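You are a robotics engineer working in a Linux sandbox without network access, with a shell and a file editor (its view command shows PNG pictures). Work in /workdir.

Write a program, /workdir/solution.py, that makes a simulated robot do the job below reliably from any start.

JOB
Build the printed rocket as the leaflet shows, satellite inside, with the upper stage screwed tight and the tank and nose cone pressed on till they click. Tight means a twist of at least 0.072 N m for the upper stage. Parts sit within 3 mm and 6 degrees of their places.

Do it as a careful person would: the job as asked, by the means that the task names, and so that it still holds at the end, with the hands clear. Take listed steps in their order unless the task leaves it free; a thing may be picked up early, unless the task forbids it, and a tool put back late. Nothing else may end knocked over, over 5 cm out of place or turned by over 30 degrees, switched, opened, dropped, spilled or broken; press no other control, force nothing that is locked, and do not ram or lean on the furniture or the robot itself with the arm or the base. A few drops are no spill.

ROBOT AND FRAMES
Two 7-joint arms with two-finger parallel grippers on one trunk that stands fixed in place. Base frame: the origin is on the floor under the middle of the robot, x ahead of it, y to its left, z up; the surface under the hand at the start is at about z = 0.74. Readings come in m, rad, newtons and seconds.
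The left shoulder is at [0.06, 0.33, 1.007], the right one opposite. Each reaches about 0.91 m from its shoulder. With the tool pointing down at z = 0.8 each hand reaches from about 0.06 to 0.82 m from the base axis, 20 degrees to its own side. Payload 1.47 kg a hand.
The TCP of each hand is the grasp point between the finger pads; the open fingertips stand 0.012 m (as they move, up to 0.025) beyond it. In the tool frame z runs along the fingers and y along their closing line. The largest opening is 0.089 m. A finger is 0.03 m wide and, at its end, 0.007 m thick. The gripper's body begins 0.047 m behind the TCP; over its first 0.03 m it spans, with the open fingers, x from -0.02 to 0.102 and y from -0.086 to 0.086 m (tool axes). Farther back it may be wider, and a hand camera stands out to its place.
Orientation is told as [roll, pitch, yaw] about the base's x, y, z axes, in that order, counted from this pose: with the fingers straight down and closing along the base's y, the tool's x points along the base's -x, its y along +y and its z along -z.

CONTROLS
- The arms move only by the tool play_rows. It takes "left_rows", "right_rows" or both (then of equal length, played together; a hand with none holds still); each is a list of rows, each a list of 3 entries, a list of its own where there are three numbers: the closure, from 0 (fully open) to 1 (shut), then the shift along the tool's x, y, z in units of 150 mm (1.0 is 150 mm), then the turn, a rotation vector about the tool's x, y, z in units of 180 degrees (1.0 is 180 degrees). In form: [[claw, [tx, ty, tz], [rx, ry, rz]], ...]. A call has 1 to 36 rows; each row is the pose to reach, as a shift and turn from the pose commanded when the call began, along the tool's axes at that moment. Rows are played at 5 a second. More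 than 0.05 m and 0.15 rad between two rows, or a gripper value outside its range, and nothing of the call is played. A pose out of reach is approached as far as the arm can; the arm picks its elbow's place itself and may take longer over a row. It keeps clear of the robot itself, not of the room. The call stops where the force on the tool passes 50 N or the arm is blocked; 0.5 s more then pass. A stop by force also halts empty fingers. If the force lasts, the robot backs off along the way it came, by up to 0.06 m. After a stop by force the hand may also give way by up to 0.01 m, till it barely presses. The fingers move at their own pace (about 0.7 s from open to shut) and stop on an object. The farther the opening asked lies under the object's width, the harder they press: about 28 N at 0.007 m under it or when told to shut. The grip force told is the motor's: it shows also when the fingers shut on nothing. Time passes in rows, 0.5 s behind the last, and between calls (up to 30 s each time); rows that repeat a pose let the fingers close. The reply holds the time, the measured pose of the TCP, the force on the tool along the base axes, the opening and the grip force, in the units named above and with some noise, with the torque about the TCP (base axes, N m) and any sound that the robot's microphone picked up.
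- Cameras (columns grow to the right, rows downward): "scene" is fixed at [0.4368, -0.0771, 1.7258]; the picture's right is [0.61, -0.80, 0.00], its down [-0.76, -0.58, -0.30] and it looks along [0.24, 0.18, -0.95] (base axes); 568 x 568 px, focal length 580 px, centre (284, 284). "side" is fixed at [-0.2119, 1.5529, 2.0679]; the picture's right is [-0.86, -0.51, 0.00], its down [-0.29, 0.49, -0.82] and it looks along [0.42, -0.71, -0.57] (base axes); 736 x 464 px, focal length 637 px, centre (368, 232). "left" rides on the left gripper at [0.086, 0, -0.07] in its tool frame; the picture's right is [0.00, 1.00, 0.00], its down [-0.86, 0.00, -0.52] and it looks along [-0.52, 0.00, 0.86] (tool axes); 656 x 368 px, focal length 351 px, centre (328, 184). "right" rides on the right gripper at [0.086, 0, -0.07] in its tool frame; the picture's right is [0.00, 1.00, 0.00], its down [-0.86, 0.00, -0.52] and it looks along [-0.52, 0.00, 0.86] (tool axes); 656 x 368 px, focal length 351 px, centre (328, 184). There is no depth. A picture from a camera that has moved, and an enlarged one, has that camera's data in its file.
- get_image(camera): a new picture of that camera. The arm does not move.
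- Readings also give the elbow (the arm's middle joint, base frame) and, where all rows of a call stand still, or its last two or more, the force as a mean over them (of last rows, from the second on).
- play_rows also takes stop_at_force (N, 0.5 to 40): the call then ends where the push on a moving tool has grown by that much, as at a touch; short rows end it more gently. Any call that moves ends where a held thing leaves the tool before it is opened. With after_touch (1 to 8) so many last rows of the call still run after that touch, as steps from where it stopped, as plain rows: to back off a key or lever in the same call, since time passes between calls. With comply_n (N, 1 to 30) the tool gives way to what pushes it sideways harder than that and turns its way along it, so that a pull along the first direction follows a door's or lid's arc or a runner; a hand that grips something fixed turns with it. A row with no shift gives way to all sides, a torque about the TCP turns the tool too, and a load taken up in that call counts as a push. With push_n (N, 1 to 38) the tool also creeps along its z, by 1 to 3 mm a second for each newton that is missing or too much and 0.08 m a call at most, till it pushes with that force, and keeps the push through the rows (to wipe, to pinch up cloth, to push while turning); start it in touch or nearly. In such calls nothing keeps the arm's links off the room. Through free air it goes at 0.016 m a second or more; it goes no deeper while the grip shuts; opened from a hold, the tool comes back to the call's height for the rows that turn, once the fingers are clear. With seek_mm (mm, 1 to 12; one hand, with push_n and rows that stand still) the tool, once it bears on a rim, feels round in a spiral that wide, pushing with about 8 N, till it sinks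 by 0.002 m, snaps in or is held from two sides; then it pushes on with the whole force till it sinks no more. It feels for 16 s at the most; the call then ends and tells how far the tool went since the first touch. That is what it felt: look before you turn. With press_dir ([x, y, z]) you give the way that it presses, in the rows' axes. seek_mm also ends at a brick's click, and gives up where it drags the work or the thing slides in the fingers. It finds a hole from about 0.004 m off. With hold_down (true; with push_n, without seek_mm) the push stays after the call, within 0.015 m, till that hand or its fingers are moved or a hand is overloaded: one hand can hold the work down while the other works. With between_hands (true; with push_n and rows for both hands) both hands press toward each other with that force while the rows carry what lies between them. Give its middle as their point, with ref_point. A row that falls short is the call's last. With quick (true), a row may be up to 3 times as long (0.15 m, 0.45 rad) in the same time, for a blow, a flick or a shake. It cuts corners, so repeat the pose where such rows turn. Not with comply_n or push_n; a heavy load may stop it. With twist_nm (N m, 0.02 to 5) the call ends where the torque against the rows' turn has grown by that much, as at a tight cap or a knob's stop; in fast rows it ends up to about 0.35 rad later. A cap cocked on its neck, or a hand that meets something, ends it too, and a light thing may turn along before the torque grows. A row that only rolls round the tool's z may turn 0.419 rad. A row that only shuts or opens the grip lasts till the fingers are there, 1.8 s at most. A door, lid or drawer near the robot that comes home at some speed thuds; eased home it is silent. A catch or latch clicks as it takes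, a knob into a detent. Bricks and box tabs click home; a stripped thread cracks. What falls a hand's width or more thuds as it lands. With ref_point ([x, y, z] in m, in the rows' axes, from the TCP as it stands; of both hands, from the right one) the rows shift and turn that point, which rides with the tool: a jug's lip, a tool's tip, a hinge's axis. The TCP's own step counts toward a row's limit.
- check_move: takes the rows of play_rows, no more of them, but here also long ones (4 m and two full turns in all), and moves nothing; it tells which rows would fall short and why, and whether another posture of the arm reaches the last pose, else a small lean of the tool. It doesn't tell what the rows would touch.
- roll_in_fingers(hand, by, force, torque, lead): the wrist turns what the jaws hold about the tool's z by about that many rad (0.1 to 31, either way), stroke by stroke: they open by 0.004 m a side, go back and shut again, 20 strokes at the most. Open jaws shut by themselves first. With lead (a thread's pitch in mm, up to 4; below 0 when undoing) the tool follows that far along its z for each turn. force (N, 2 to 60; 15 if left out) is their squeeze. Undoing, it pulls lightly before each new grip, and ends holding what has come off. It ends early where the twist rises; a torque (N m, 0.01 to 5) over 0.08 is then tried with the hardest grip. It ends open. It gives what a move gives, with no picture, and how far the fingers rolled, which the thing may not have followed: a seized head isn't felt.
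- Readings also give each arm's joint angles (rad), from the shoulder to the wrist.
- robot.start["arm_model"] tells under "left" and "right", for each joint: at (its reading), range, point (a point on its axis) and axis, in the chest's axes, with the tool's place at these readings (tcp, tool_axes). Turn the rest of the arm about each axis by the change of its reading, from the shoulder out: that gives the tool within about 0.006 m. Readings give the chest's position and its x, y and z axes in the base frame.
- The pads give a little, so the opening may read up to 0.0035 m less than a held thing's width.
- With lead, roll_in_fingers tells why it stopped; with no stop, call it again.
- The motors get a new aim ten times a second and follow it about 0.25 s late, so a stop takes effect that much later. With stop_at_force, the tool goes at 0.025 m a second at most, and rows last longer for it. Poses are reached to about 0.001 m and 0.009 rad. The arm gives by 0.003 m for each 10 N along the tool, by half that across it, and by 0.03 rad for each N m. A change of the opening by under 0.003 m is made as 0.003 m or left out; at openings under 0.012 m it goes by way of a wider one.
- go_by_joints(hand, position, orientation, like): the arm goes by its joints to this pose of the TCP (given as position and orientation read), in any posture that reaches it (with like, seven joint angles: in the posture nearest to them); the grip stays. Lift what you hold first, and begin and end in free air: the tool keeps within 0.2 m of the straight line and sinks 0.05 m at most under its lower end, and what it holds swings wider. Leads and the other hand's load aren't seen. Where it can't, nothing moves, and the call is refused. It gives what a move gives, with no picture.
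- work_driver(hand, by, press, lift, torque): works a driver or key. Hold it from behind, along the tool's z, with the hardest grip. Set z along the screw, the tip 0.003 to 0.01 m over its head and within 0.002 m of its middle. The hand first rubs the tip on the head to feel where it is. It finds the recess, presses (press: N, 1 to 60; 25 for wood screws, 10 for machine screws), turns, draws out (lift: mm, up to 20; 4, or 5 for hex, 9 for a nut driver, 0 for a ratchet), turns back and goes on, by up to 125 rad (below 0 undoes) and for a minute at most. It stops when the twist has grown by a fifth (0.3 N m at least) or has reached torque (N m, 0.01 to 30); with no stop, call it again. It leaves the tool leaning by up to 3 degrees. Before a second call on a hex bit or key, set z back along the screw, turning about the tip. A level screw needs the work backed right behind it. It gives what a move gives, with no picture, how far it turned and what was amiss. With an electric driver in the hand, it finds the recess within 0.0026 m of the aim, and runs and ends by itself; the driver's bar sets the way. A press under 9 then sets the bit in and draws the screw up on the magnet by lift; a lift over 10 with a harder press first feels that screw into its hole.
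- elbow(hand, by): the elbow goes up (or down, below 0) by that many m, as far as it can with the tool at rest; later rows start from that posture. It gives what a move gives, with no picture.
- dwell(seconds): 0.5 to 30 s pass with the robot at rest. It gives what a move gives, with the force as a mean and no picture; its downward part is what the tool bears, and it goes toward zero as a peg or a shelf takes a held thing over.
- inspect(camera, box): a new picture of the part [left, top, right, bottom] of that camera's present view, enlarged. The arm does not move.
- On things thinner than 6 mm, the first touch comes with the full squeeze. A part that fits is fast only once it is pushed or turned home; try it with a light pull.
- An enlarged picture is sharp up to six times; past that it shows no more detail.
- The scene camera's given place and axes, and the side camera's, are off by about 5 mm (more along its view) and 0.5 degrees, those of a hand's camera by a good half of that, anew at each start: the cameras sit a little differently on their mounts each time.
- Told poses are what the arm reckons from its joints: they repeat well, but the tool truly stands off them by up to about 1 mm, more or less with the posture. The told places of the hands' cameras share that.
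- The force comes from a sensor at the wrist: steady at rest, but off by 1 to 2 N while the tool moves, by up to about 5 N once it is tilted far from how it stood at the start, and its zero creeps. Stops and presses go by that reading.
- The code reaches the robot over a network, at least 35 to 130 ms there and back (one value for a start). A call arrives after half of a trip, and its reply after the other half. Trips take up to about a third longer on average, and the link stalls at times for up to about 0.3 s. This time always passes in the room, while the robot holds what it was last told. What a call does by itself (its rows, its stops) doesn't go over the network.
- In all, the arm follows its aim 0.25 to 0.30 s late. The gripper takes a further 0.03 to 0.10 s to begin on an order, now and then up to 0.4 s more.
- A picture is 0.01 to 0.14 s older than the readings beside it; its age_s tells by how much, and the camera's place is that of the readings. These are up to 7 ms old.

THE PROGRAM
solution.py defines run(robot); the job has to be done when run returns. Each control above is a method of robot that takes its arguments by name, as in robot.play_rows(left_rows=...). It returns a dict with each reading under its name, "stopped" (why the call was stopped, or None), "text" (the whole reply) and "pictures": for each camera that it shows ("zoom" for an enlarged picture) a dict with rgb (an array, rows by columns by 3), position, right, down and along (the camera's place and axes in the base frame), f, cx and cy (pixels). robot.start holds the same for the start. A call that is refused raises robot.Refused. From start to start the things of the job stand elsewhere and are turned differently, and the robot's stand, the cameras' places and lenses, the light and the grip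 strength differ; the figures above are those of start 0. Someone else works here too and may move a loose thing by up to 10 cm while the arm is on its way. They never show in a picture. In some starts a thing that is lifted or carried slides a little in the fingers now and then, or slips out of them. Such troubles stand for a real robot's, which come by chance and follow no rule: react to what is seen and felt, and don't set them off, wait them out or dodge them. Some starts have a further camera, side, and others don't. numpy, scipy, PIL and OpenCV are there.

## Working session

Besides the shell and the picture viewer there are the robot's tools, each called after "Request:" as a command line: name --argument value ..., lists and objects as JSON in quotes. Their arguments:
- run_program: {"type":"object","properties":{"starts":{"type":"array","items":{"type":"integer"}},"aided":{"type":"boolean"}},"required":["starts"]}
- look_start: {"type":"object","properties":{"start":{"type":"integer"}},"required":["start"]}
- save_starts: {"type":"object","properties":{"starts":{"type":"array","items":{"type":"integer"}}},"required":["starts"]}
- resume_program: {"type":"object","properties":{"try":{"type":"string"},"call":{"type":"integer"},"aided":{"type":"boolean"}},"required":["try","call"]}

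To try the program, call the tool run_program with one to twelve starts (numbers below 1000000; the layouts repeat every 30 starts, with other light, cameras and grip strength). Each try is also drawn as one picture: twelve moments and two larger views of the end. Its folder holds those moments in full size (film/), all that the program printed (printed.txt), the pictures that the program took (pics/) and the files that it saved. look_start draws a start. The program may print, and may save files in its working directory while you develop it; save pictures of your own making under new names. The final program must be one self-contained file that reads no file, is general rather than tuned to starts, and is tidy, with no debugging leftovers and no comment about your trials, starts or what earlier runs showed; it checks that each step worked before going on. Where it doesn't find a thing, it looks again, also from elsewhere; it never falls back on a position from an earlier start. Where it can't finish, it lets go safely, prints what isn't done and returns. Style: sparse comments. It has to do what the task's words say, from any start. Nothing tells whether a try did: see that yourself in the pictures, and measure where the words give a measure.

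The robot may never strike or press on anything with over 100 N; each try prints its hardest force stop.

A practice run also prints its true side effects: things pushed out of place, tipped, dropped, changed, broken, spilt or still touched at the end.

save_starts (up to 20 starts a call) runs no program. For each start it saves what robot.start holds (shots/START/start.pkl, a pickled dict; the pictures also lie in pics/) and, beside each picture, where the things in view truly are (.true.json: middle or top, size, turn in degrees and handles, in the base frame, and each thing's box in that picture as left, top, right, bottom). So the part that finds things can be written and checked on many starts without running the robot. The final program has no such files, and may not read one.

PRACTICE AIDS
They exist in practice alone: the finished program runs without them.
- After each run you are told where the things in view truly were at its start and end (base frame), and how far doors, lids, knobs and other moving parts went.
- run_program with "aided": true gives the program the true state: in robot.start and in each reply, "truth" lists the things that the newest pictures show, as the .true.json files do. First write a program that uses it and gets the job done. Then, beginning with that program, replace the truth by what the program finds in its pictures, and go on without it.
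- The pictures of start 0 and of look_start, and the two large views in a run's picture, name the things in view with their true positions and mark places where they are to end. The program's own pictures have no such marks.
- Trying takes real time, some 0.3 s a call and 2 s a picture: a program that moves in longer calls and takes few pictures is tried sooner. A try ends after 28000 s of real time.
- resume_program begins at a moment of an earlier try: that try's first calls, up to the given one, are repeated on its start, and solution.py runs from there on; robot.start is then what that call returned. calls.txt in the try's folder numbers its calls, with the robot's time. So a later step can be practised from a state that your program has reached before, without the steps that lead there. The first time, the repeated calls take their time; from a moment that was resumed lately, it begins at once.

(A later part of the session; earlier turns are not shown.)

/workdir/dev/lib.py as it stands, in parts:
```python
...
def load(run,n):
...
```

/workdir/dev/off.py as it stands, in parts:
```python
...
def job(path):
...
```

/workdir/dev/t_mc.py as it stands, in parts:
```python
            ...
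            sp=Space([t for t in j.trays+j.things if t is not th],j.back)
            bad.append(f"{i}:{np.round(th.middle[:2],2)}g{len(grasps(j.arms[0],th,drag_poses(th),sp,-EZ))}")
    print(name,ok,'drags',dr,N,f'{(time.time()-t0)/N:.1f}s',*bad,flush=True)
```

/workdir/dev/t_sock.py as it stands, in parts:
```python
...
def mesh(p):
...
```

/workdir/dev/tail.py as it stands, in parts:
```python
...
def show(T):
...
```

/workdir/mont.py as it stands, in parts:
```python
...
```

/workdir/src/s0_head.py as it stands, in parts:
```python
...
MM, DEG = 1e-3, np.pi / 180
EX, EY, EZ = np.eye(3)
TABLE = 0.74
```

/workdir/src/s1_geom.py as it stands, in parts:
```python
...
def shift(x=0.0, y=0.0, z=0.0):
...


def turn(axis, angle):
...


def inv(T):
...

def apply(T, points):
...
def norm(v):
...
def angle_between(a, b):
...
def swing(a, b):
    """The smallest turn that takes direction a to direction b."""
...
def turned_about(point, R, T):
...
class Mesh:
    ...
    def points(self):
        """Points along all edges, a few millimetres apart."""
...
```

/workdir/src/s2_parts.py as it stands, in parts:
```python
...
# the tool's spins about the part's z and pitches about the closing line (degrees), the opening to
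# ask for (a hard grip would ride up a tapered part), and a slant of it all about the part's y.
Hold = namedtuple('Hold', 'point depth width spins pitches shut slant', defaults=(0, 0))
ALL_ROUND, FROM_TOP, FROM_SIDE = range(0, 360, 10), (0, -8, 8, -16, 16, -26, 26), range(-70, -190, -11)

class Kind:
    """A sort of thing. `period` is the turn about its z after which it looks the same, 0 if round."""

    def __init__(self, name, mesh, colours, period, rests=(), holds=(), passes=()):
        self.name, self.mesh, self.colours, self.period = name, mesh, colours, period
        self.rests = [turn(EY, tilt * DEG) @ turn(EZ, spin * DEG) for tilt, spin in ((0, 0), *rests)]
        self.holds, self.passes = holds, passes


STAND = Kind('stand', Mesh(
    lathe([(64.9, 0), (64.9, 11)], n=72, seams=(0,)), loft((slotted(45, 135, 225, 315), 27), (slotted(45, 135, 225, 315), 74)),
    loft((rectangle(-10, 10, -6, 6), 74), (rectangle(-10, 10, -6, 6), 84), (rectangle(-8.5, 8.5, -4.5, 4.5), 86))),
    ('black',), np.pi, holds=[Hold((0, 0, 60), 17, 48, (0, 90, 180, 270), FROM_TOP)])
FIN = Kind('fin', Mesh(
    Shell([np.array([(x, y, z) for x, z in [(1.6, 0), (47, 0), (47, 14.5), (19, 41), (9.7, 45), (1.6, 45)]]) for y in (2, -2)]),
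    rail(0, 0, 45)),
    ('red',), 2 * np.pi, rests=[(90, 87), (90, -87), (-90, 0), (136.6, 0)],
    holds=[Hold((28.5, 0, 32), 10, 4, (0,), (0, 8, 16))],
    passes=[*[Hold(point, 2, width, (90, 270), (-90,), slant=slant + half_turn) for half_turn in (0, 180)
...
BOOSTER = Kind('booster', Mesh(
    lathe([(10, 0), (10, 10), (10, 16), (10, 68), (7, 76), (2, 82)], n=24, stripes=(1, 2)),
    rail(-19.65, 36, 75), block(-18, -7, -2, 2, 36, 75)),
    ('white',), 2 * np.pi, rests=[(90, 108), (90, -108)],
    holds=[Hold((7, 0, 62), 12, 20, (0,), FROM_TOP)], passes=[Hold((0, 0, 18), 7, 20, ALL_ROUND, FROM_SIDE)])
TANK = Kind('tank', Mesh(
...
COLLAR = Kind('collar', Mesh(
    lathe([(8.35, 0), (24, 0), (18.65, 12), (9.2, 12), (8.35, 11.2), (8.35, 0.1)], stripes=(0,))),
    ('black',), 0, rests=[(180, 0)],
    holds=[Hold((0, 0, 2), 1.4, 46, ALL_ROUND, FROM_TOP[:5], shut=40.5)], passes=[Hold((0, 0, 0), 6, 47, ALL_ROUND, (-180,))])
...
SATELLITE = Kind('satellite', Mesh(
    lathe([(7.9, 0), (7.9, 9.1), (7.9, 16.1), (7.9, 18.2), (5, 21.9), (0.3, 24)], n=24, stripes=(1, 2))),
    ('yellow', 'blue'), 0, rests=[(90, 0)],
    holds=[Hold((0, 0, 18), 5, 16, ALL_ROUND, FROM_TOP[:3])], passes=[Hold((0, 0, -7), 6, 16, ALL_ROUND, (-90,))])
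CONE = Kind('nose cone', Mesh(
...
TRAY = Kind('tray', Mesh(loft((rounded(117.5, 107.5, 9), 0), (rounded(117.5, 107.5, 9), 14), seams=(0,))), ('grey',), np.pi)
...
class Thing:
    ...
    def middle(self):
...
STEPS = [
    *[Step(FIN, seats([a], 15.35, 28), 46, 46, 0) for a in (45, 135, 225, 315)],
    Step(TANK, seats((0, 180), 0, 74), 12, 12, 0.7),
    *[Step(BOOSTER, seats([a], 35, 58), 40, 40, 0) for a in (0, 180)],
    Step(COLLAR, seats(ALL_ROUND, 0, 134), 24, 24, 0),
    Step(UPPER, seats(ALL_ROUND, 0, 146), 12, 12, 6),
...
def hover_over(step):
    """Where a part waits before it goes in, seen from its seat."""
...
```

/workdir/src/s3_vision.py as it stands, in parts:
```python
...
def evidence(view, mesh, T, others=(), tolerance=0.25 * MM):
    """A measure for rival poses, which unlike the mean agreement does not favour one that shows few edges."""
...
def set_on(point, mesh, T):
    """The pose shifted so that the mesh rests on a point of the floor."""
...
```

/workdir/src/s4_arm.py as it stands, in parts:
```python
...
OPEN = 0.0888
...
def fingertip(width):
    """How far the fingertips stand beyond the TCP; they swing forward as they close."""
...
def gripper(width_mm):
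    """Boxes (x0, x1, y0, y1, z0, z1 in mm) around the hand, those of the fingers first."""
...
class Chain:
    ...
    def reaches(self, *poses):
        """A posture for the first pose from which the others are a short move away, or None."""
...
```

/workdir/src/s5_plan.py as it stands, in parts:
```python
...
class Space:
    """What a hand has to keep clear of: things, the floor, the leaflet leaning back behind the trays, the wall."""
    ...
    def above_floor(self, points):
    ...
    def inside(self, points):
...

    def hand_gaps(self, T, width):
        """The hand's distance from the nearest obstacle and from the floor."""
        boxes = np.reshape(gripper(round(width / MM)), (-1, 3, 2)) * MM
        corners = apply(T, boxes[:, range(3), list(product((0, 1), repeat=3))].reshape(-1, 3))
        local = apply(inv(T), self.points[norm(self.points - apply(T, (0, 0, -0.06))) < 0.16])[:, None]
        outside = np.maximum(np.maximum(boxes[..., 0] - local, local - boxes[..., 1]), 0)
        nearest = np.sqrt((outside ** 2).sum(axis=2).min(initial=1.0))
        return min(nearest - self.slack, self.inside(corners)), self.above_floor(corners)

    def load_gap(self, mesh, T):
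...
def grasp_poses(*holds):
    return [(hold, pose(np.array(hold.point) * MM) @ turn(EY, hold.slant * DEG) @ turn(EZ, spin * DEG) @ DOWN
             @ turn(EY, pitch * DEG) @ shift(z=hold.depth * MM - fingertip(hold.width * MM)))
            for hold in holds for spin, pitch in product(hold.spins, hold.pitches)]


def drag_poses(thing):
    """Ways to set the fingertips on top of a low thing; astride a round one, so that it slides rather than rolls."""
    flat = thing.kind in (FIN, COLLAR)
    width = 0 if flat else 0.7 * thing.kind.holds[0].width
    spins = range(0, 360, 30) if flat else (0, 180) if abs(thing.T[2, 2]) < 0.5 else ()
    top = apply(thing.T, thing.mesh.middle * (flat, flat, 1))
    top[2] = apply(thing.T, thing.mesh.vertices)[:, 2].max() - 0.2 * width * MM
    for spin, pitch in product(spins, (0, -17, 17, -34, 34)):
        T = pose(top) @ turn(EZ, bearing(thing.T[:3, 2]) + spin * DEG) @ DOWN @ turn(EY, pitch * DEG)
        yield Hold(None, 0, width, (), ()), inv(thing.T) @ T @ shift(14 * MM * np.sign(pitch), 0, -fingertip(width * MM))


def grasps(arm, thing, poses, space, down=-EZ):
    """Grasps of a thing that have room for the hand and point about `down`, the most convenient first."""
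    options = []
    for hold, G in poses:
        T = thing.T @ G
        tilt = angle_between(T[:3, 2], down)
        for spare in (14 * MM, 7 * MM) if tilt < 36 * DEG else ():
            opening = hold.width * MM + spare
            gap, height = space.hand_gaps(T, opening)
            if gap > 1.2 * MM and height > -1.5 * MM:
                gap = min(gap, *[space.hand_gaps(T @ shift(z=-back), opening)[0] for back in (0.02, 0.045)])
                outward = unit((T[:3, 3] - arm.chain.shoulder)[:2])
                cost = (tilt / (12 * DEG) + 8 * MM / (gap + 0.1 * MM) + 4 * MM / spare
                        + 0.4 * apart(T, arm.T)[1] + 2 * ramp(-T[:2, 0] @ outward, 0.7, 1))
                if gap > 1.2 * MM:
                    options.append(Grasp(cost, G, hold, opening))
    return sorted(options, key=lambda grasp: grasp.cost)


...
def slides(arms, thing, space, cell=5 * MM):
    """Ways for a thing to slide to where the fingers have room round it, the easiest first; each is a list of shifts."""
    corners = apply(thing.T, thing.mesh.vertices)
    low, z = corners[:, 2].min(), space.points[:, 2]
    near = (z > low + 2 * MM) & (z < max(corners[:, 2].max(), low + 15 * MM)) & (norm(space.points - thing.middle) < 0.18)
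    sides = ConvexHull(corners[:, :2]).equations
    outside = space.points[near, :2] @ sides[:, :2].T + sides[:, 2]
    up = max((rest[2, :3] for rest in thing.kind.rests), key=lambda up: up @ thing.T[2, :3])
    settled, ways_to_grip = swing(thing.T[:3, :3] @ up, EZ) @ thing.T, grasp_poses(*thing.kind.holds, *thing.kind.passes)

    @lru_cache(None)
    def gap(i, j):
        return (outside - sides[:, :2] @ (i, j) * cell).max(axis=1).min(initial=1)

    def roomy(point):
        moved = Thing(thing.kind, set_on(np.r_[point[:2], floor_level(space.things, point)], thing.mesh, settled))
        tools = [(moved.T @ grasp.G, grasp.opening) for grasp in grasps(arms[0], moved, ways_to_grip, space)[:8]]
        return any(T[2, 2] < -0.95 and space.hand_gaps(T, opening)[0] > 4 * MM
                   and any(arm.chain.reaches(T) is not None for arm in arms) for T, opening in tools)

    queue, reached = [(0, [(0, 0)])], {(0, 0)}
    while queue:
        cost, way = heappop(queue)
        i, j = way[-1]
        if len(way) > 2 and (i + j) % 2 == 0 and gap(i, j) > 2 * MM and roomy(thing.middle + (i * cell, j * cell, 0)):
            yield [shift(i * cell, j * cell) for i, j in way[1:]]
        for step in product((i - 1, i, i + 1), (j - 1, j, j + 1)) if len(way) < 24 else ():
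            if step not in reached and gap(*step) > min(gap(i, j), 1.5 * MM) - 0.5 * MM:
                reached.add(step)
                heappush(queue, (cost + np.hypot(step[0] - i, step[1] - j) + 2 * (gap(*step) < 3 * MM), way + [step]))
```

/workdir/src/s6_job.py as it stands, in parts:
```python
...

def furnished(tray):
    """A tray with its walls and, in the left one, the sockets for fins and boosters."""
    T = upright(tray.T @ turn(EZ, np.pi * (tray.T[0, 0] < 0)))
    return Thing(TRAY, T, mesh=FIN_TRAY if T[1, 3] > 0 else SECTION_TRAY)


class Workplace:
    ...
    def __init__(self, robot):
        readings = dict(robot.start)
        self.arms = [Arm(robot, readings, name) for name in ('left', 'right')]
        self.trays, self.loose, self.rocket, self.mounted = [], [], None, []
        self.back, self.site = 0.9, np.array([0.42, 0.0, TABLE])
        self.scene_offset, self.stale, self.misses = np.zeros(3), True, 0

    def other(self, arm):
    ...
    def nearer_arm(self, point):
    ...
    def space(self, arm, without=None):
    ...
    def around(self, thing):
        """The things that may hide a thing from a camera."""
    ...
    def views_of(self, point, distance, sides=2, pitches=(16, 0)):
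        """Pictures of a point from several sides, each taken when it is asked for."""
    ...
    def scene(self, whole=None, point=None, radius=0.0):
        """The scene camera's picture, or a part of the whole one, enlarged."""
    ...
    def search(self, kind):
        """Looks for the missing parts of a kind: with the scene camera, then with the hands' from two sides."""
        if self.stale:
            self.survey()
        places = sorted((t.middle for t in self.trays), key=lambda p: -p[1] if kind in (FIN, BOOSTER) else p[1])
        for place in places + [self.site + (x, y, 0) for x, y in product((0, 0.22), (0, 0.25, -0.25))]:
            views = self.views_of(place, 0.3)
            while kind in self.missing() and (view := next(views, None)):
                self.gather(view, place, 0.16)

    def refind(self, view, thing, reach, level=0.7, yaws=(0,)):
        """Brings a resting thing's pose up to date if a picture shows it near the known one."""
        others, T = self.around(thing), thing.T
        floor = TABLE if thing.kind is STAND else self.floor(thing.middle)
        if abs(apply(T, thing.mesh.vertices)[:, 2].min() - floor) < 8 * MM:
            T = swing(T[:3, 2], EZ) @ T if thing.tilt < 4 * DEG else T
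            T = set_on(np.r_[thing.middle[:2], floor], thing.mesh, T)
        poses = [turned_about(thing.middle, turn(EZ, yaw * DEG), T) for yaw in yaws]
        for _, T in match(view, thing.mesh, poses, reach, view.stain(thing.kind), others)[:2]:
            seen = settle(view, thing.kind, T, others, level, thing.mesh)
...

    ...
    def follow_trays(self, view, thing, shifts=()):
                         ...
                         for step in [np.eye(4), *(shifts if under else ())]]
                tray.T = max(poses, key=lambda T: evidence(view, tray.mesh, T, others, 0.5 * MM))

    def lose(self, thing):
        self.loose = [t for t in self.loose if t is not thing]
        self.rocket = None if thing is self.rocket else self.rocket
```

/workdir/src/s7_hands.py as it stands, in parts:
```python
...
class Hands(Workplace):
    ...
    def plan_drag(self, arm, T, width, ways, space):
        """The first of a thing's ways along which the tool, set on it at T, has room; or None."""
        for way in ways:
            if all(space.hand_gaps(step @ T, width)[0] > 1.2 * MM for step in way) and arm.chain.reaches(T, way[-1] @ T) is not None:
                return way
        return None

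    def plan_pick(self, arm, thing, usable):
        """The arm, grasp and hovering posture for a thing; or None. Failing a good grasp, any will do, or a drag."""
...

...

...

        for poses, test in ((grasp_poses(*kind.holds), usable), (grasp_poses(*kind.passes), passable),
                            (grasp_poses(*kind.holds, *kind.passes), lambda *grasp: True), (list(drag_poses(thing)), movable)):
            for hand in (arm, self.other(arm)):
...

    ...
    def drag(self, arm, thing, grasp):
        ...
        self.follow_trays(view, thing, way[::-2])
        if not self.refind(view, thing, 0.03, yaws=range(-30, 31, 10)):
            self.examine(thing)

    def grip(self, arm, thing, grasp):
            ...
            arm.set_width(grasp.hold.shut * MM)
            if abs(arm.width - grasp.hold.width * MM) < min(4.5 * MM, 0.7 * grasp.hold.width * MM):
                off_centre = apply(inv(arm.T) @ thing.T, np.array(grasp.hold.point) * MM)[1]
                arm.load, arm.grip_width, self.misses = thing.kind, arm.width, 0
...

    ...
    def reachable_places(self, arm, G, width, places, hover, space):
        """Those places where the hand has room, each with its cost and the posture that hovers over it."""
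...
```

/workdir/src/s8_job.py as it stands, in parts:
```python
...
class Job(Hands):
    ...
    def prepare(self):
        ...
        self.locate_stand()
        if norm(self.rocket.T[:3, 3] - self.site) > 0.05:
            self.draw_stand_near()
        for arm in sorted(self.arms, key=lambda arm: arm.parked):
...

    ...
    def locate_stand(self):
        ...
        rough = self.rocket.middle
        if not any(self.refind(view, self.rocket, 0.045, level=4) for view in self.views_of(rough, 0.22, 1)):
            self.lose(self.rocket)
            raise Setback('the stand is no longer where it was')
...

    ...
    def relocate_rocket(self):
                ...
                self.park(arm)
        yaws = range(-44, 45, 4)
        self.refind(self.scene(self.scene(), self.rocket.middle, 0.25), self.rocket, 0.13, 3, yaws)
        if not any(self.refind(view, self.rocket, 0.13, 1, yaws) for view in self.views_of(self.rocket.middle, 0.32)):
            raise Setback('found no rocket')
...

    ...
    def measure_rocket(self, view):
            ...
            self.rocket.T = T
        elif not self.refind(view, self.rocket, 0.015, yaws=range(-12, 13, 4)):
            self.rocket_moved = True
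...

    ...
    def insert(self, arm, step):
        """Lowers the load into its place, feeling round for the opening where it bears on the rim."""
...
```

```bash
cd /workdir && cat > dev/ed.py <<'E'
def sub(f,a,b):
    f='/workdir/src/'+f if not f.startswith('/') else f
    s=open(f).read(); assert s.count(a)==1,(f,a,s.count(a)); open(f,'w').write(s.replace(a,b))
E
python3 - <<'E'
import sys; sys.path.insert(0,'dev')
from ed import sub
# nothing else between the pads
sub('s5_plan.py','''    def hand_gaps(self, T, width):
        """The hand's distance from the nearest obstacle and from the floor."""
        boxes = np.reshape(gripper(round(width / MM)), (-1, 3, 2)) * MM
        corners = apply(T, boxes[:, range(3), list(product((0, 1), repeat=3))].reshape(-1, 3))
        local = apply(inv(T), self.points[norm(self.points - apply(T, (0, 0, -0.06))) < 0.16])[:, None]
        outside = np.maximum(np.maximum(boxes[..., 0] - local, local - boxes[..., 1]), 0)
        nearest = np.sqrt((outside ** 2).sum(axis=2).min(initial=1.0))
        return min(nearest - self.slack, self.inside(corners)), self.above_floor(corners)
''','''    def box_gap(self, T, boxes):
        local = apply(inv(T), self.points[norm(self.points - apply(T, (0, 0, -0.06))) < 0.16])[:, None]
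        outside = np.maximum(np.maximum(boxes[..., 0] - local, local - boxes[..., 1]), 0)
        return np.sqrt((outside ** 2).sum(axis=2).min(initial=1.0)) - self.slack

    def hand_gaps(self, T, width):
        """The hand's distance from the nearest obstacle and from the floor."""
        boxes = np.reshape(gripper(round(width / MM)), (-1, 3, 2)) * MM
        corners = apply(T, boxes[:, range(3), list(product((0, 1), repeat=3))].reshape(-1, 3))
        return min(self.box_gap(T, boxes), self.inside(corners)), self.above_floor(corners)

    def jaw_gap(self, T, width):
        """The distance from what the pads sweep as they close to a width, so that they catch nothing else."""
        return self.box_gap(T, np.array([[(-0.016, 0.016), (-width / 2 - 0.004, width / 2 + 0.004), (-0.04, fingertip(width))]]))
''')
sub('s5_plan.py','''        for spare in (14 * MM, 7 * MM) if tilt < 36 * DEG else ():
            opening = hold.width * MM + spare
''','''        for spare in (14 * MM, 7 * MM) if tilt < 36 * DEG and space.jaw_gap(T, hold.width * MM) > 1.2 * MM else ():
            opening = min(hold.width * MM + spare, OPEN)
''')
sub('s7_hands.py','''            if abs(arm.width - grasp.hold.width * MM) < min(4.5 * MM, 0.7 * grasp.hold.width * MM):
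''','''            if -min(4.5, 0.7 * grasp.hold.width) < arm.width / MM - grasp.hold.width < 1.5:
''')
# towing limit
sub('s7_hands.py','''        """The first of a thing's ways along which the tool, set on it at T, has room; or None."""
        for way in ways:
            if all(space.hand_gaps(step @ T, width)[0] > 1.2 * MM for step in way) and arm.chain.reaches(T, way[-1] @ T) is not None:
                return way
''','''        """The first of a thing's ways that has room for the tool set on it at T, and could not tow a tray far; or None."""
        for way in ways:
            if (norm(self.towed + way[-1][:3, 3]) < 0.04 and all(space.hand_gaps(step @ T, width)[0] > 1.2 * MM for step in way)
                    and arm.chain.reaches(T, way[-1] @ T) is not None):
                return way
''')
sub('s6_job.py','''        self.scene_offset, self.stale, self.misses = np.zeros(3), True, 0
''','''        self.scene_offset, self.towed, self.stale, self.misses = np.zeros(3), np.zeros(3), True, 0
''')
sub('s6_job.py','''                tray.T = max(poses, key=lambda T: evidence(view, tray.mesh, T, others, 0.5 * MM))
''','''                T = max(poses, key=lambda T: evidence(view, tray.mesh, T, others, 0.5 * MM))
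                self.towed += (T - tray.T)[:3, 3] * bool(under and shifts)
                tray.T = T
''')
sub('s5_plan.py','if len(way) < 24 else ()','if len(way) < 12 else ()')
# leaning stand
sub('s6_job.py','''    def refind(self, view, thing, reach, level=0.7, yaws=(0,)):
        """Brings a resting thing's pose up to date if a picture shows it near the known one."""
        others, T = self.around(thing), thing.T
        floor = TABLE if thing.kind is STAND else self.floor(thing.middle)
        if abs(apply(T, thing.mesh.vertices)[:, 2].min() - floor) < 8 * MM:
            T = swing(T[:3, 2], EZ) @ T if thing.tilt < 4 * DEG else T
            T = set_on(np.r_[thing.middle[:2], floor], thing.mesh, T)
        poses = [turned_about(thing.middle, turn(EZ, yaw * DEG), T) for yaw in yaws]
''','''    def refind(self, view, thing, reach, level=0.7, turns=(np.eye(4),)):
        """Brings a resting thing's pose up to date if a picture shows it near the known one."""
        others, floor = self.around(thing), TABLE if thing.kind is STAND else self.floor(thing.middle)
        righting = swing(thing.T[:3, 2], EZ) if thing.tilt < 4 * DEG else np.eye(4)
        poses = [turned_about(thing.middle, R @ righting, thing.T) for R in turns]
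        if abs(apply(thing.T, thing.mesh.vertices)[:, 2].min() - floor) < 8 * MM:
            poses = [set_on(np.r_[thing.middle[:2], floor], thing.mesh, T) for T in poses]
''')
sub('s6_job.py','''

def furnished(tray):''','''LEANS = [turn((np.cos(a), np.sin(a), 0), tilt * DEG) for a in np.arange(12) * np.pi / 6 for tilt in (7, 11)]


def swivels(limit, step):
    return [turn(EZ, yaw * DEG) for yaw in range(-limit, limit + 1, step)]


def furnished(tray):''')
sub('s7_hands.py','yaws=range(-30, 31, 10)','turns=swivels(30, 10)')
sub('s8_job.py','yaws=range(-12, 13, 4)','turns=swivels(12, 4)')
sub('s8_job.py','''        yaws = range(-44, 45, 4)
        self.refind(self.scene(self.scene(), self.rocket.middle, 0.25), self.rocket, 0.13, 3, yaws)
        if not any(self.refind(view, self.rocket, 0.13, 1, yaws) for''','''        turns = swivels(44, 4)
        self.refind(self.scene(self.scene(), self.rocket.middle, 0.25), self.rocket, 0.13, 3, turns)
        if not any(self.refind(view, self.rocket, 0.13, 1, turns) for''')
sub('s8_job.py','''        if not any(self.refind(view, self.rocket, 0.045, level=4) for view in self.views_of(rough, 0.22, 1)):
''','''        if not any(self.refind(view, self.rocket, 0.045, 4) or self.refind(view, self.rocket, 0.045, 4, LEANS)
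                   for view in self.views_of(rough, 0.22, 1)):
''')
sub('s8_job.py','''        if norm(self.rocket.T[:3, 3] - self.site) > 0.05:
''','''        if norm(self.rocket.T[:3, 3] - self.site) > 0.05 or self.rocket.tilt > 3 * DEG:
''')
# wider search
sub('s6_job.py','''product((0, 0.22), (0, 0.25, -0.25))]:
            views = self.views_of(place, 0.3)''','''product((-0.06, 0.2), (0, 0.24, -0.24, 0.48, -0.48))]:
            views = self.views_of(place, 0.3)''')
E
cd dev; cat > t_lean.py <<'E'
from off import *
import time
run='031_start19'
for n in (22,28,34,40):
    v=load(run,n); j=job(sorted(glob.glob('../runs/031_start3/s*.pkl'))[0]); j.loose=[t for t in v.things if t.kind not in (STAND,TRAY)]
    j.rocket=st=next(t for t in v.things if t.kind is STAND); t0=time.time()
    print(j.refind(v,st,.045,4),j.refind(v,st,.045,4,LEANS),st.quality,show(st.T),time.time()-t0, j.refind(v,st,.03,4),st.quality,show(st.T))
E
python3 t_lean.py; cat t_st.py
```

```text
False True 0.7322410749510082 [496.76  20.07 747.33] [ 110.84    8.32 -102.91] 1.170511245727539 True 0.7993955438211502 [496.8   20.07 747.51] [110.98   8.32 -13.03]
False True 0.8159798384881362 [496.9   20.09 747.63] [110.78   8.31 167.07] 1.1484277248382568 True 0.8165528617870988 [496.9   20.09 747.63] [110.78   8.31 167.06]
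False True 0.7986216902278975 [496.81  19.84 747.72] [110.8    8.31 167.05] 1.152571678161621 True 0.7975775340811759 [496.81  19.84 747.72] [110.8    8.31 167.05]
False True 0.7868747751222548 [496.6   19.99 747.62] [110.69   8.26 167.23] 1.1836459636688232 True 0.7870153412257791 [496.6   19.99 747.62] [110.69   8.26 167.23]
from off import *
import time
for run in sys.argv[1:]:
    j=job(sorted(glob.glob(f'/workdir/runs/{run}/s[0-9]*.pkl'))[-1]); step=STEPS[len(j.mounted)]
    places, space = [j.rocket.T @ seat for seat in step.seats], Space([j.rocket], 9)
    def usable(arm, G, width):
        return G[2, 2] < -0.7 and any(j.reachable_places(arm, G, width, places, hover_over(step), space))
    for th in j.loose:
        if th.kind is step.kind:
            t0=time.time(); r=j.plan_pick(j.nearer_arm(th.middle),th,usable)
            print(run,show(th.T),r and (r[0].name,r[1].hold,round(r[1].cost,1)),f'{time.time()-t0:.1f}')
```

```bash
cd /workdir && python3 - <<'E'
import sys; sys.path.insert(0,'dev')
from ed import sub
sub('s2_parts.py','''# ask for (a hard grip would ride up a tapered part), and a slant of it all about the part's y.
Hold = namedtuple('Hold', 'point depth width spins pitches shut slant', defaults=(0, 0))
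''','''# ask for (a hard grip would ride up a tapered part), a slant of it all about the part's y, and
# how far from the middle of the pads the point may lie.
Hold = namedtuple('Hold', 'point depth width spins pitches shut slant asides', defaults=(0, 0, (0,)))
''')
sub('s2_parts.py','''    """A sort of thing. `period` is the turn about its z after which it looks the same, 0 if round."""

    def __init__(self, name, mesh, colours, period, rests=(), holds=(), passes=()):
''','''    """A sort of thing. `period` is the turn about its z after which it looks the same, 0 if round.

    It is mounted by its `holds`, handed over by its `passes` and got out of a corner by its `makeshifts`.
    """

    def __init__(self, name, mesh, colours, period, rests=(), holds=(), passes=(), makeshifts=()):
''')
sub('s2_parts.py','''        self.holds, self.passes = holds, passes
''','''        self.holds, self.passes, self.makeshifts = holds, passes, makeshifts
''')
sub('s2_parts.py','''passes=[Hold((0, 0, 18), 7, 20, ALL_ROUND, FROM_SIDE)])''','''passes=[Hold((0, 0, 18), 7, 20, ALL_ROUND, FROM_SIDE)],
    makeshifts=[Hold((0, 0, 18), 3, 20, ALL_ROUND, (-90,), asides=(0, -12, -24)),
                Hold((-4.8, 0, 55), 2.5, 29.7, (90, 270), (-90,), asides=(0, -10, 10, -22)),
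                Hold((0, 0, 41), 3, 82, (90,), ALL_ROUND, slant=90, asides=(0, -11, 11))])''')
sub('s2_parts.py','''passes=[Hold((0, 0, -7), 6, 16, ALL_ROUND, (-90,))])''','''passes=[Hold((0, 0, -7), 6, 16, ALL_ROUND, (-90,))],
    makeshifts=[Hold((0, 0, 9), 3, 16, ALL_ROUND, (-90,), asides=(0, -14, 14)),
                Hold((0, 0, 12), 4, 24, (90,), ALL_ROUND, slant=90, asides=(0, -12, 12))])''')
sub('s5_plan.py','''             @ turn(EY, pitch * DEG) @ shift(z=hold.depth * MM - fingertip(hold.width * MM)))
            for hold in holds for spin, pitch in product(hold.spins, hold.pitches)]''','''             @ turn(EY, pitch * DEG) @ shift(aside * MM, 0, hold.depth * MM - fingertip(hold.width * MM)))
            for hold in holds for spin, pitch, aside in product(hold.spins, hold.pitches, hold.asides)]''')
sub('s7_hands.py','''                            (grasp_poses(*kind.holds, *kind.passes), lambda *grasp: True), (list(drag_poses(thing)), movable)):''','''                            (grasp_poses(*kind.holds, *kind.passes, *kind.makeshifts), lambda *grasp: True),
                            (list(drag_poses(thing)), movable)):''')
sub('s5_plan.py','''    settled, ways_to_grip = swing(thing.T[:3, :3] @ up, EZ) @ thing.T, grasp_poses(*thing.kind.holds, *thing.kind.passes)
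''','''    settled = swing(thing.T[:3, :3] @ up, EZ) @ thing.T
    ways_to_grip = grasp_poses(*thing.kind.holds, *thing.kind.passes, *thing.kind.makeshifts)
''')
E
cd dev; cat > t_st.py <<'E'
from off import *
import time
for a in sys.argv[1:]:
    run,_,n=a.partition(':')
    if n:
        f=[f for f in sorted(glob.glob(f'../runs/{run}/s[0-9]*.pkl')) if int(f[-7:-4])<=int(n)][-1]; j=job(f); v=load(run,int(n))
        j.loose=[t for t in v.things if t.kind not in (STAND,TRAY)]; j.trays=[furnished(t) for t in v.things if t.kind is TRAY]
    else: j=job(sorted(glob.glob(f'/workdir/runs/{run}/s[0-9]*.pkl'))[-1])
    step=STEPS[len(j.mounted)]
    places, space = [j.rocket.T @ seat for seat in step.seats], Space([j.rocket], 9)
    def usable(arm, G, width):
        return G[2, 2] < -0.7 and any(j.reachable_places(arm, G, width, places, hover_over(step), space))
    for th in j.loose:
        if th.kind is step.kind:
            t0=time.time(); r=j.plan_pick(j.nearer_arm(th.middle),th,usable)
            print(a,show(th.T),r and (r[0].name,r[1].hold[:3],show(r[1].G),'tilt',round(angle_between((th.T@r[1].G)[:3,2],-EZ)/DEG),round(r[1].cost,1)),f'{time.time()-t0:.1f}')
E
python3 t_st.py 031_start8 031_start22 031_start22:193 031_start24:204 031_start24:191 031_start16 031_start8:116 031_start8:136; python3 - <<'E'
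from off import *
for h in BOOSTER.makeshifts[:2]+SATELLITE.makeshifts[:1]:
    for hold,G in grasp_poses(h)[:len(h.asides)]: print(h.point,np.round(G[:3,3]*1e3,1),G[:3,0].round(1))
E
```

```text
031_start8 [634.82 221.82 754.14] [ 149.78   89.73 -108.24] ('left', ((0, 0, 41), 3, 82), '[ -3.66 -15.66  41.  ] [120.  90.  90.]', 'tilt', 12, np.float64(3.9)) 0.3
031_start22 [443.88 149.58 754.12] [-12.21  89.5   76.01] ('left', ((0, 0, 41), 3, 82), '[ 3.66 15.66 41.  ] [-60.  90.  90.]', 'tilt', 16, np.float64(4.0)) 1.0
031_start22:193 [658.82  88.75 754.82] [-7.78 89.96 77.71] ('left', ((0, 0, 18), 3, 20), '[ 3.82 21.66 18.  ] [-100.   90.    0.]', 'tilt', 22, np.float64(6.8)) 0.3
031_start24:204 [366.33 166.47 755.81] [59.99 91.79 60.96] ('left', ((0, 0, 18), 7, 20), '[-8.99 15.57 17.37] [-60.  88.   0.]', 'tilt', 1, np.float64(0.5)) 0.4
031_start24:191 [653.42 130.62 751.26] [-0.71 89.86 75.  ] None 0.7
031_start16 [ 537.46 -109.12  748.85] [-58.23  93.02  74.26] None 0.5
031_start8:116 [576.09 137.95 746.74] [98.11 88.45 89.25] ('left', ((23.5, 0, 13), 2, 47), '[23.5  21.05 13.  ] [-90.  90. 180.]', 'tilt', 2, np.float64(5.7)) 0.2
031_start8:136 [558.11 136.01 747.88] [95.87 89.54 88.67] ('left', (None, 0, 0), '[22.83 28.97 22.73] [-88.67  90.46  -0.  ]', 'tilt', 0, np.float64(1.7)) 2.4
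(0, 0, 18) [-22.   0.  18.] [-0.  0. -1.]
(0, 0, 18) [-22.   0.  30.] [-0.  0. -1.]
(0, 0, 18) [-22.   0.  42.] [-0.  0. -1.]
(-4.8, 0, 55) [ -4.8 -22.2  55. ] [-0. -0. -1.]
(-4.8, 0, 55) [ -4.8 -22.2  65. ] [-0. -0. -1.]
(-4.8, 0, 55) [ -4.8 -22.2  45. ] [-0. -0. -1.]
(-4.8, 0, 55) [ -4.8 -22.2  77. ] [-0. -0. -1.]
(0, 0, 9) [-22.   0.   9.] [-0.  0. -1.]
(0, 0, 9) [-22.   0.  23.] [-0.  0. -1.]
(0, 0, 9) [-22.   0.  -5.] [-0.  0. -1.]
```

```bash
cd /workdir && python3 - <<'E'
import sys; sys.path.insert(0,'dev')
from ed import sub
sub('s2_parts.py','asides=(0, -12, -24)','asides=(0, 12, 22)')
E
grep -v "detect\|seat" runs/031_start16/log.txt | tail -12 | cut -c1-160; rm -f v/a.png; python3 mont.py v/a.png 3 0.75 $(ls runs/031_start16/o*.png | tail -3)
```

```text
[329 871s] EXAMINE satellite 0.61 [325, 327, 329] [ 543.8 -119.   748.1] [ 537.6 -108.7  749. ][-58.6  94.  -42.2]
[329 871s] !! found no way to take the satellite
[335 881s] EXAMINE satellite 0.61 [331, 333, 335] [ 543.9 -119.1  748.4] [ 537.7 -108.8  749. ][ -58.6   92.9 -163.6]
[335 881s] !! found no way to take the satellite
[341 891s] EXAMINE satellite 0.62 [337, 339, 341] [ 543.7 -119.2  748.2] [ 537.5 -109.   748.9][ -58.5   93.4 -164.1]
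[341 891s] !! found no way to take the satellite
[347 900s] EXAMINE satellite 0.60 [343, 345, 347] [ 544.  -119.2  748.5] [ 537.7 -109.   749.3][ -58.4   93.6 -132.8]
[347 900s] !! found no way to take the satellite
[353 909s] EXAMINE satellite 0.60 [349, 351, 353] [ 543.8 -119.3  748.2] [ 537.5 -109.1  748.9][-58.2  93.   74.3]
[353 909s] !! found no way to take the satellite
[359 919s] EXAMINE satellite 0.60 [355, 357, 359] [ 543.7 -119.2  748. ] [ 537.4 -108.9  748.7][ -58.6   93.4 -165.6]
[359 919s] !! found no way to take the satellite
```

View /workdir/v/a.png

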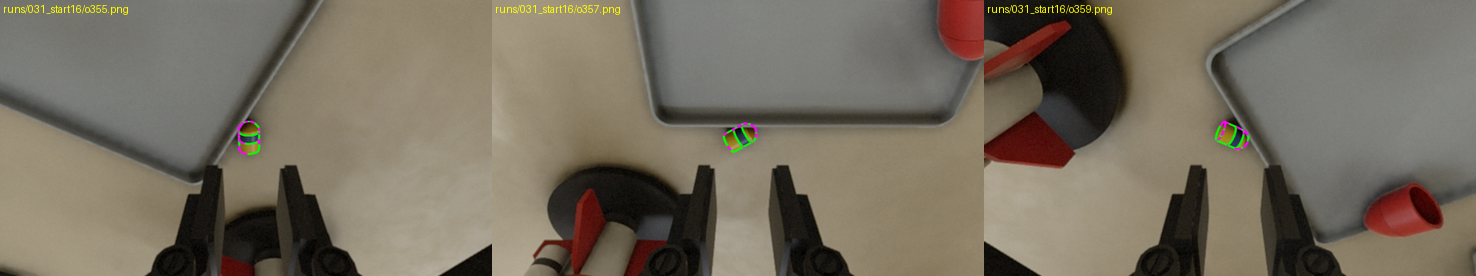

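```bash
cd /workdir && python3 - <<'E'
import sys; sys.path.insert(0,'dev')
from ed import sub
sub('s5_plan.py','''def drag_poses(thing):
    """Ways to set the fingertips on top of a low thing; astride a round one, so that it slides rather than rolls."""
    flat = thing.kind in (FIN, COLLAR)
    width = 0 if flat else 0.7 * thing.kind.holds[0].width
    spins = range(0, 360, 30) if flat else (0, 180) if abs(thing.T[2, 2]) < 0.5 else ()
    top = apply(thing.T, thing.mesh.middle * (flat, flat, 1))
    top[2] = apply(thing.T, thing.mesh.vertices)[:, 2].max() - 0.2 * width * MM
    for spin, pitch in product(spins, (0, -17, 17, -34, 34)):
''','''def drag_poses(thing, astride):
    """Ways to set the fingertips on top of a low thing: shut, or astride a round one, which then cannot roll."""
    flat, width = thing.kind in (FIN, COLLAR), 0.7 * thing.kind.holds[0].width * astride
    if astride if flat else abs(thing.T[2, 2]) > 0.5:
        return
    top = apply(thing.T, thing.mesh.middle * (flat, flat, 1))
    top[2] = apply(thing.T, thing.mesh.vertices)[:, 2].max() - 0.2 * width * MM
    for spin, pitch in product(range(0, 360, 180 if astride else 30), (0, -17, 17, -34, 34)):
''')
sub('s7_hands.py','''                            (list(drag_poses(thing)), movable)):''','''                            *[(list(drag_poses(thing, astride)), movable) for astride in (True, False)]):''')
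E
cd dev; sed -i 's/drag_poses(th),sp/drag_poses(th,False),sp/' t_mc.py; python3 t_st.py 031_start16 031_start24:191; (python3 t_mc.py 60 fin satellite collar > /tmp/a.txt &  python3 t_mc.py 60 booster upper_stage nose_cone; wait; cat /tmp/a.txt)
```

```text
031_start16 [ 537.46 -109.12  748.85] [-58.23  93.02  74.26] ('right', (None, 0, 0.0), '[-14.9   32.78   6.97] [-89.    95.49 119.68]', 'tilt', 17, np.float64(3.1)) 7.5
031_start24:191 [653.42 130.62 751.26] [-0.71 89.86 75.  ] None 2.5
booster 60 drags 1 60 0.7s
upper_stage 60 drags 1 60 1.7s
nose_cone 60 drags 0 60 0.8s
fin 56 drags 9 60 0.9s 41:[0.54 0.34]g110 46:[0.54 0.24]g120 47:[ 0.43 -0.01]g0 58:[0.4  0.04]g0
satellite 57 drags 5 60 1.4s 3:[0.38 0.04]g0 21:[ 0.5  -0.01]g0 25:[0.44 0.04]g0
collar 59 drags 6 60 2.1s 21:[ 0.45 -0.01]g0
```

```bash
cd /workdir && ls && wc -l src/*.py && cat dev/xd.py
```

```text
build.py
dev
ls_true.py
mont.py
pics
runs
shots
sm.sh
solution.py
src
src_bak1
src_bak2
src_bak3
src_bak4
src_bak5
start0
tr.sh
v
   20 src/s0_head.py
  183 src/s1_geom.py
  136 src/s2_parts.py
  342 src/s3_vision.py
  193 src/s4_arm.py
  177 src/s5_plan.py
  199 src/s6_job.py
  261 src/s7_hands.py
  255 src/s8_job.py
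    7 src/s9_run.py
 1773 total
# stress: lets go of some parts on the way to the rocket
_carry = Job.carry
def carry(self, arm, places, hover):
    if 'rng' not in _D:
        _D['rng'] = np.random.default_rng(int(abs(arm.robot.start['left_position'][0]) * 1e4) + SEED)
        _D['drop'] = list(_D['rng'].choice(DROPS, NDROP, replace=False))
        log('will drop', _D['drop'])
    rng = _D['rng']
    if arm.load.name in _D['drop'] and norm(arm.T[:2, 3] - self.rocket.T[:2, 3]) > 0.1 and arm.T[2, 2] < -0.85 and _D.get('last') != len(self.mounted):
        _D['drop'].remove(arm.load.name); _D['last'] = len(self.mounted)
        self.park(self.other(arm))
        options = list(self.reachable_places(arm, arm.grasp, arm.grip_width, places, hover, self.space(arm)))
        _, place, q = min(options, key=lambda option: option[0])
        path = [arm.joints] + route(arm, q, self.space(arm))
        k = int(np.argmax([norm(b - a) for a, b in zip(path, path[1:])]))
        for p in path[1:k + 1]: arm.swing_to(p)
        f = rng.choice([0.02, rng.uniform(0.02, 0.3), rng.uniform(0.02, 0.3), rng.uniform(0.3, 0.85)])
        arm.swing_to(path[k] * (1 - f) + path[k + 1] * f)
        log('DROP', arm.load.name, f'{f:.2f}', show(arm.held.T))
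        d = arm.T[:3, :3].T @ np.r_[rng.normal(0, 0.008, 2), 0.003] / 0.15
        arm.claw = 1 - (arm.width + 0.012) / OPEN; arm.load = None
        arm.call('play_rows', **{f'{arm.name}_rows': [[arm.claw, list(d * i), [0, 0, 0]] for i in (1, 2, 3)]}); arm.aim = arm.T
        raise Setback('dropped on purpose')
    return _carry(self, arm, places, hover)
Job.carry = carry
SEED, NDROP, DROPS = 2, 4, ['tank', 'booster', 'collar', 'upper stage', 'satellite', 'nose cone', 'fin']
```

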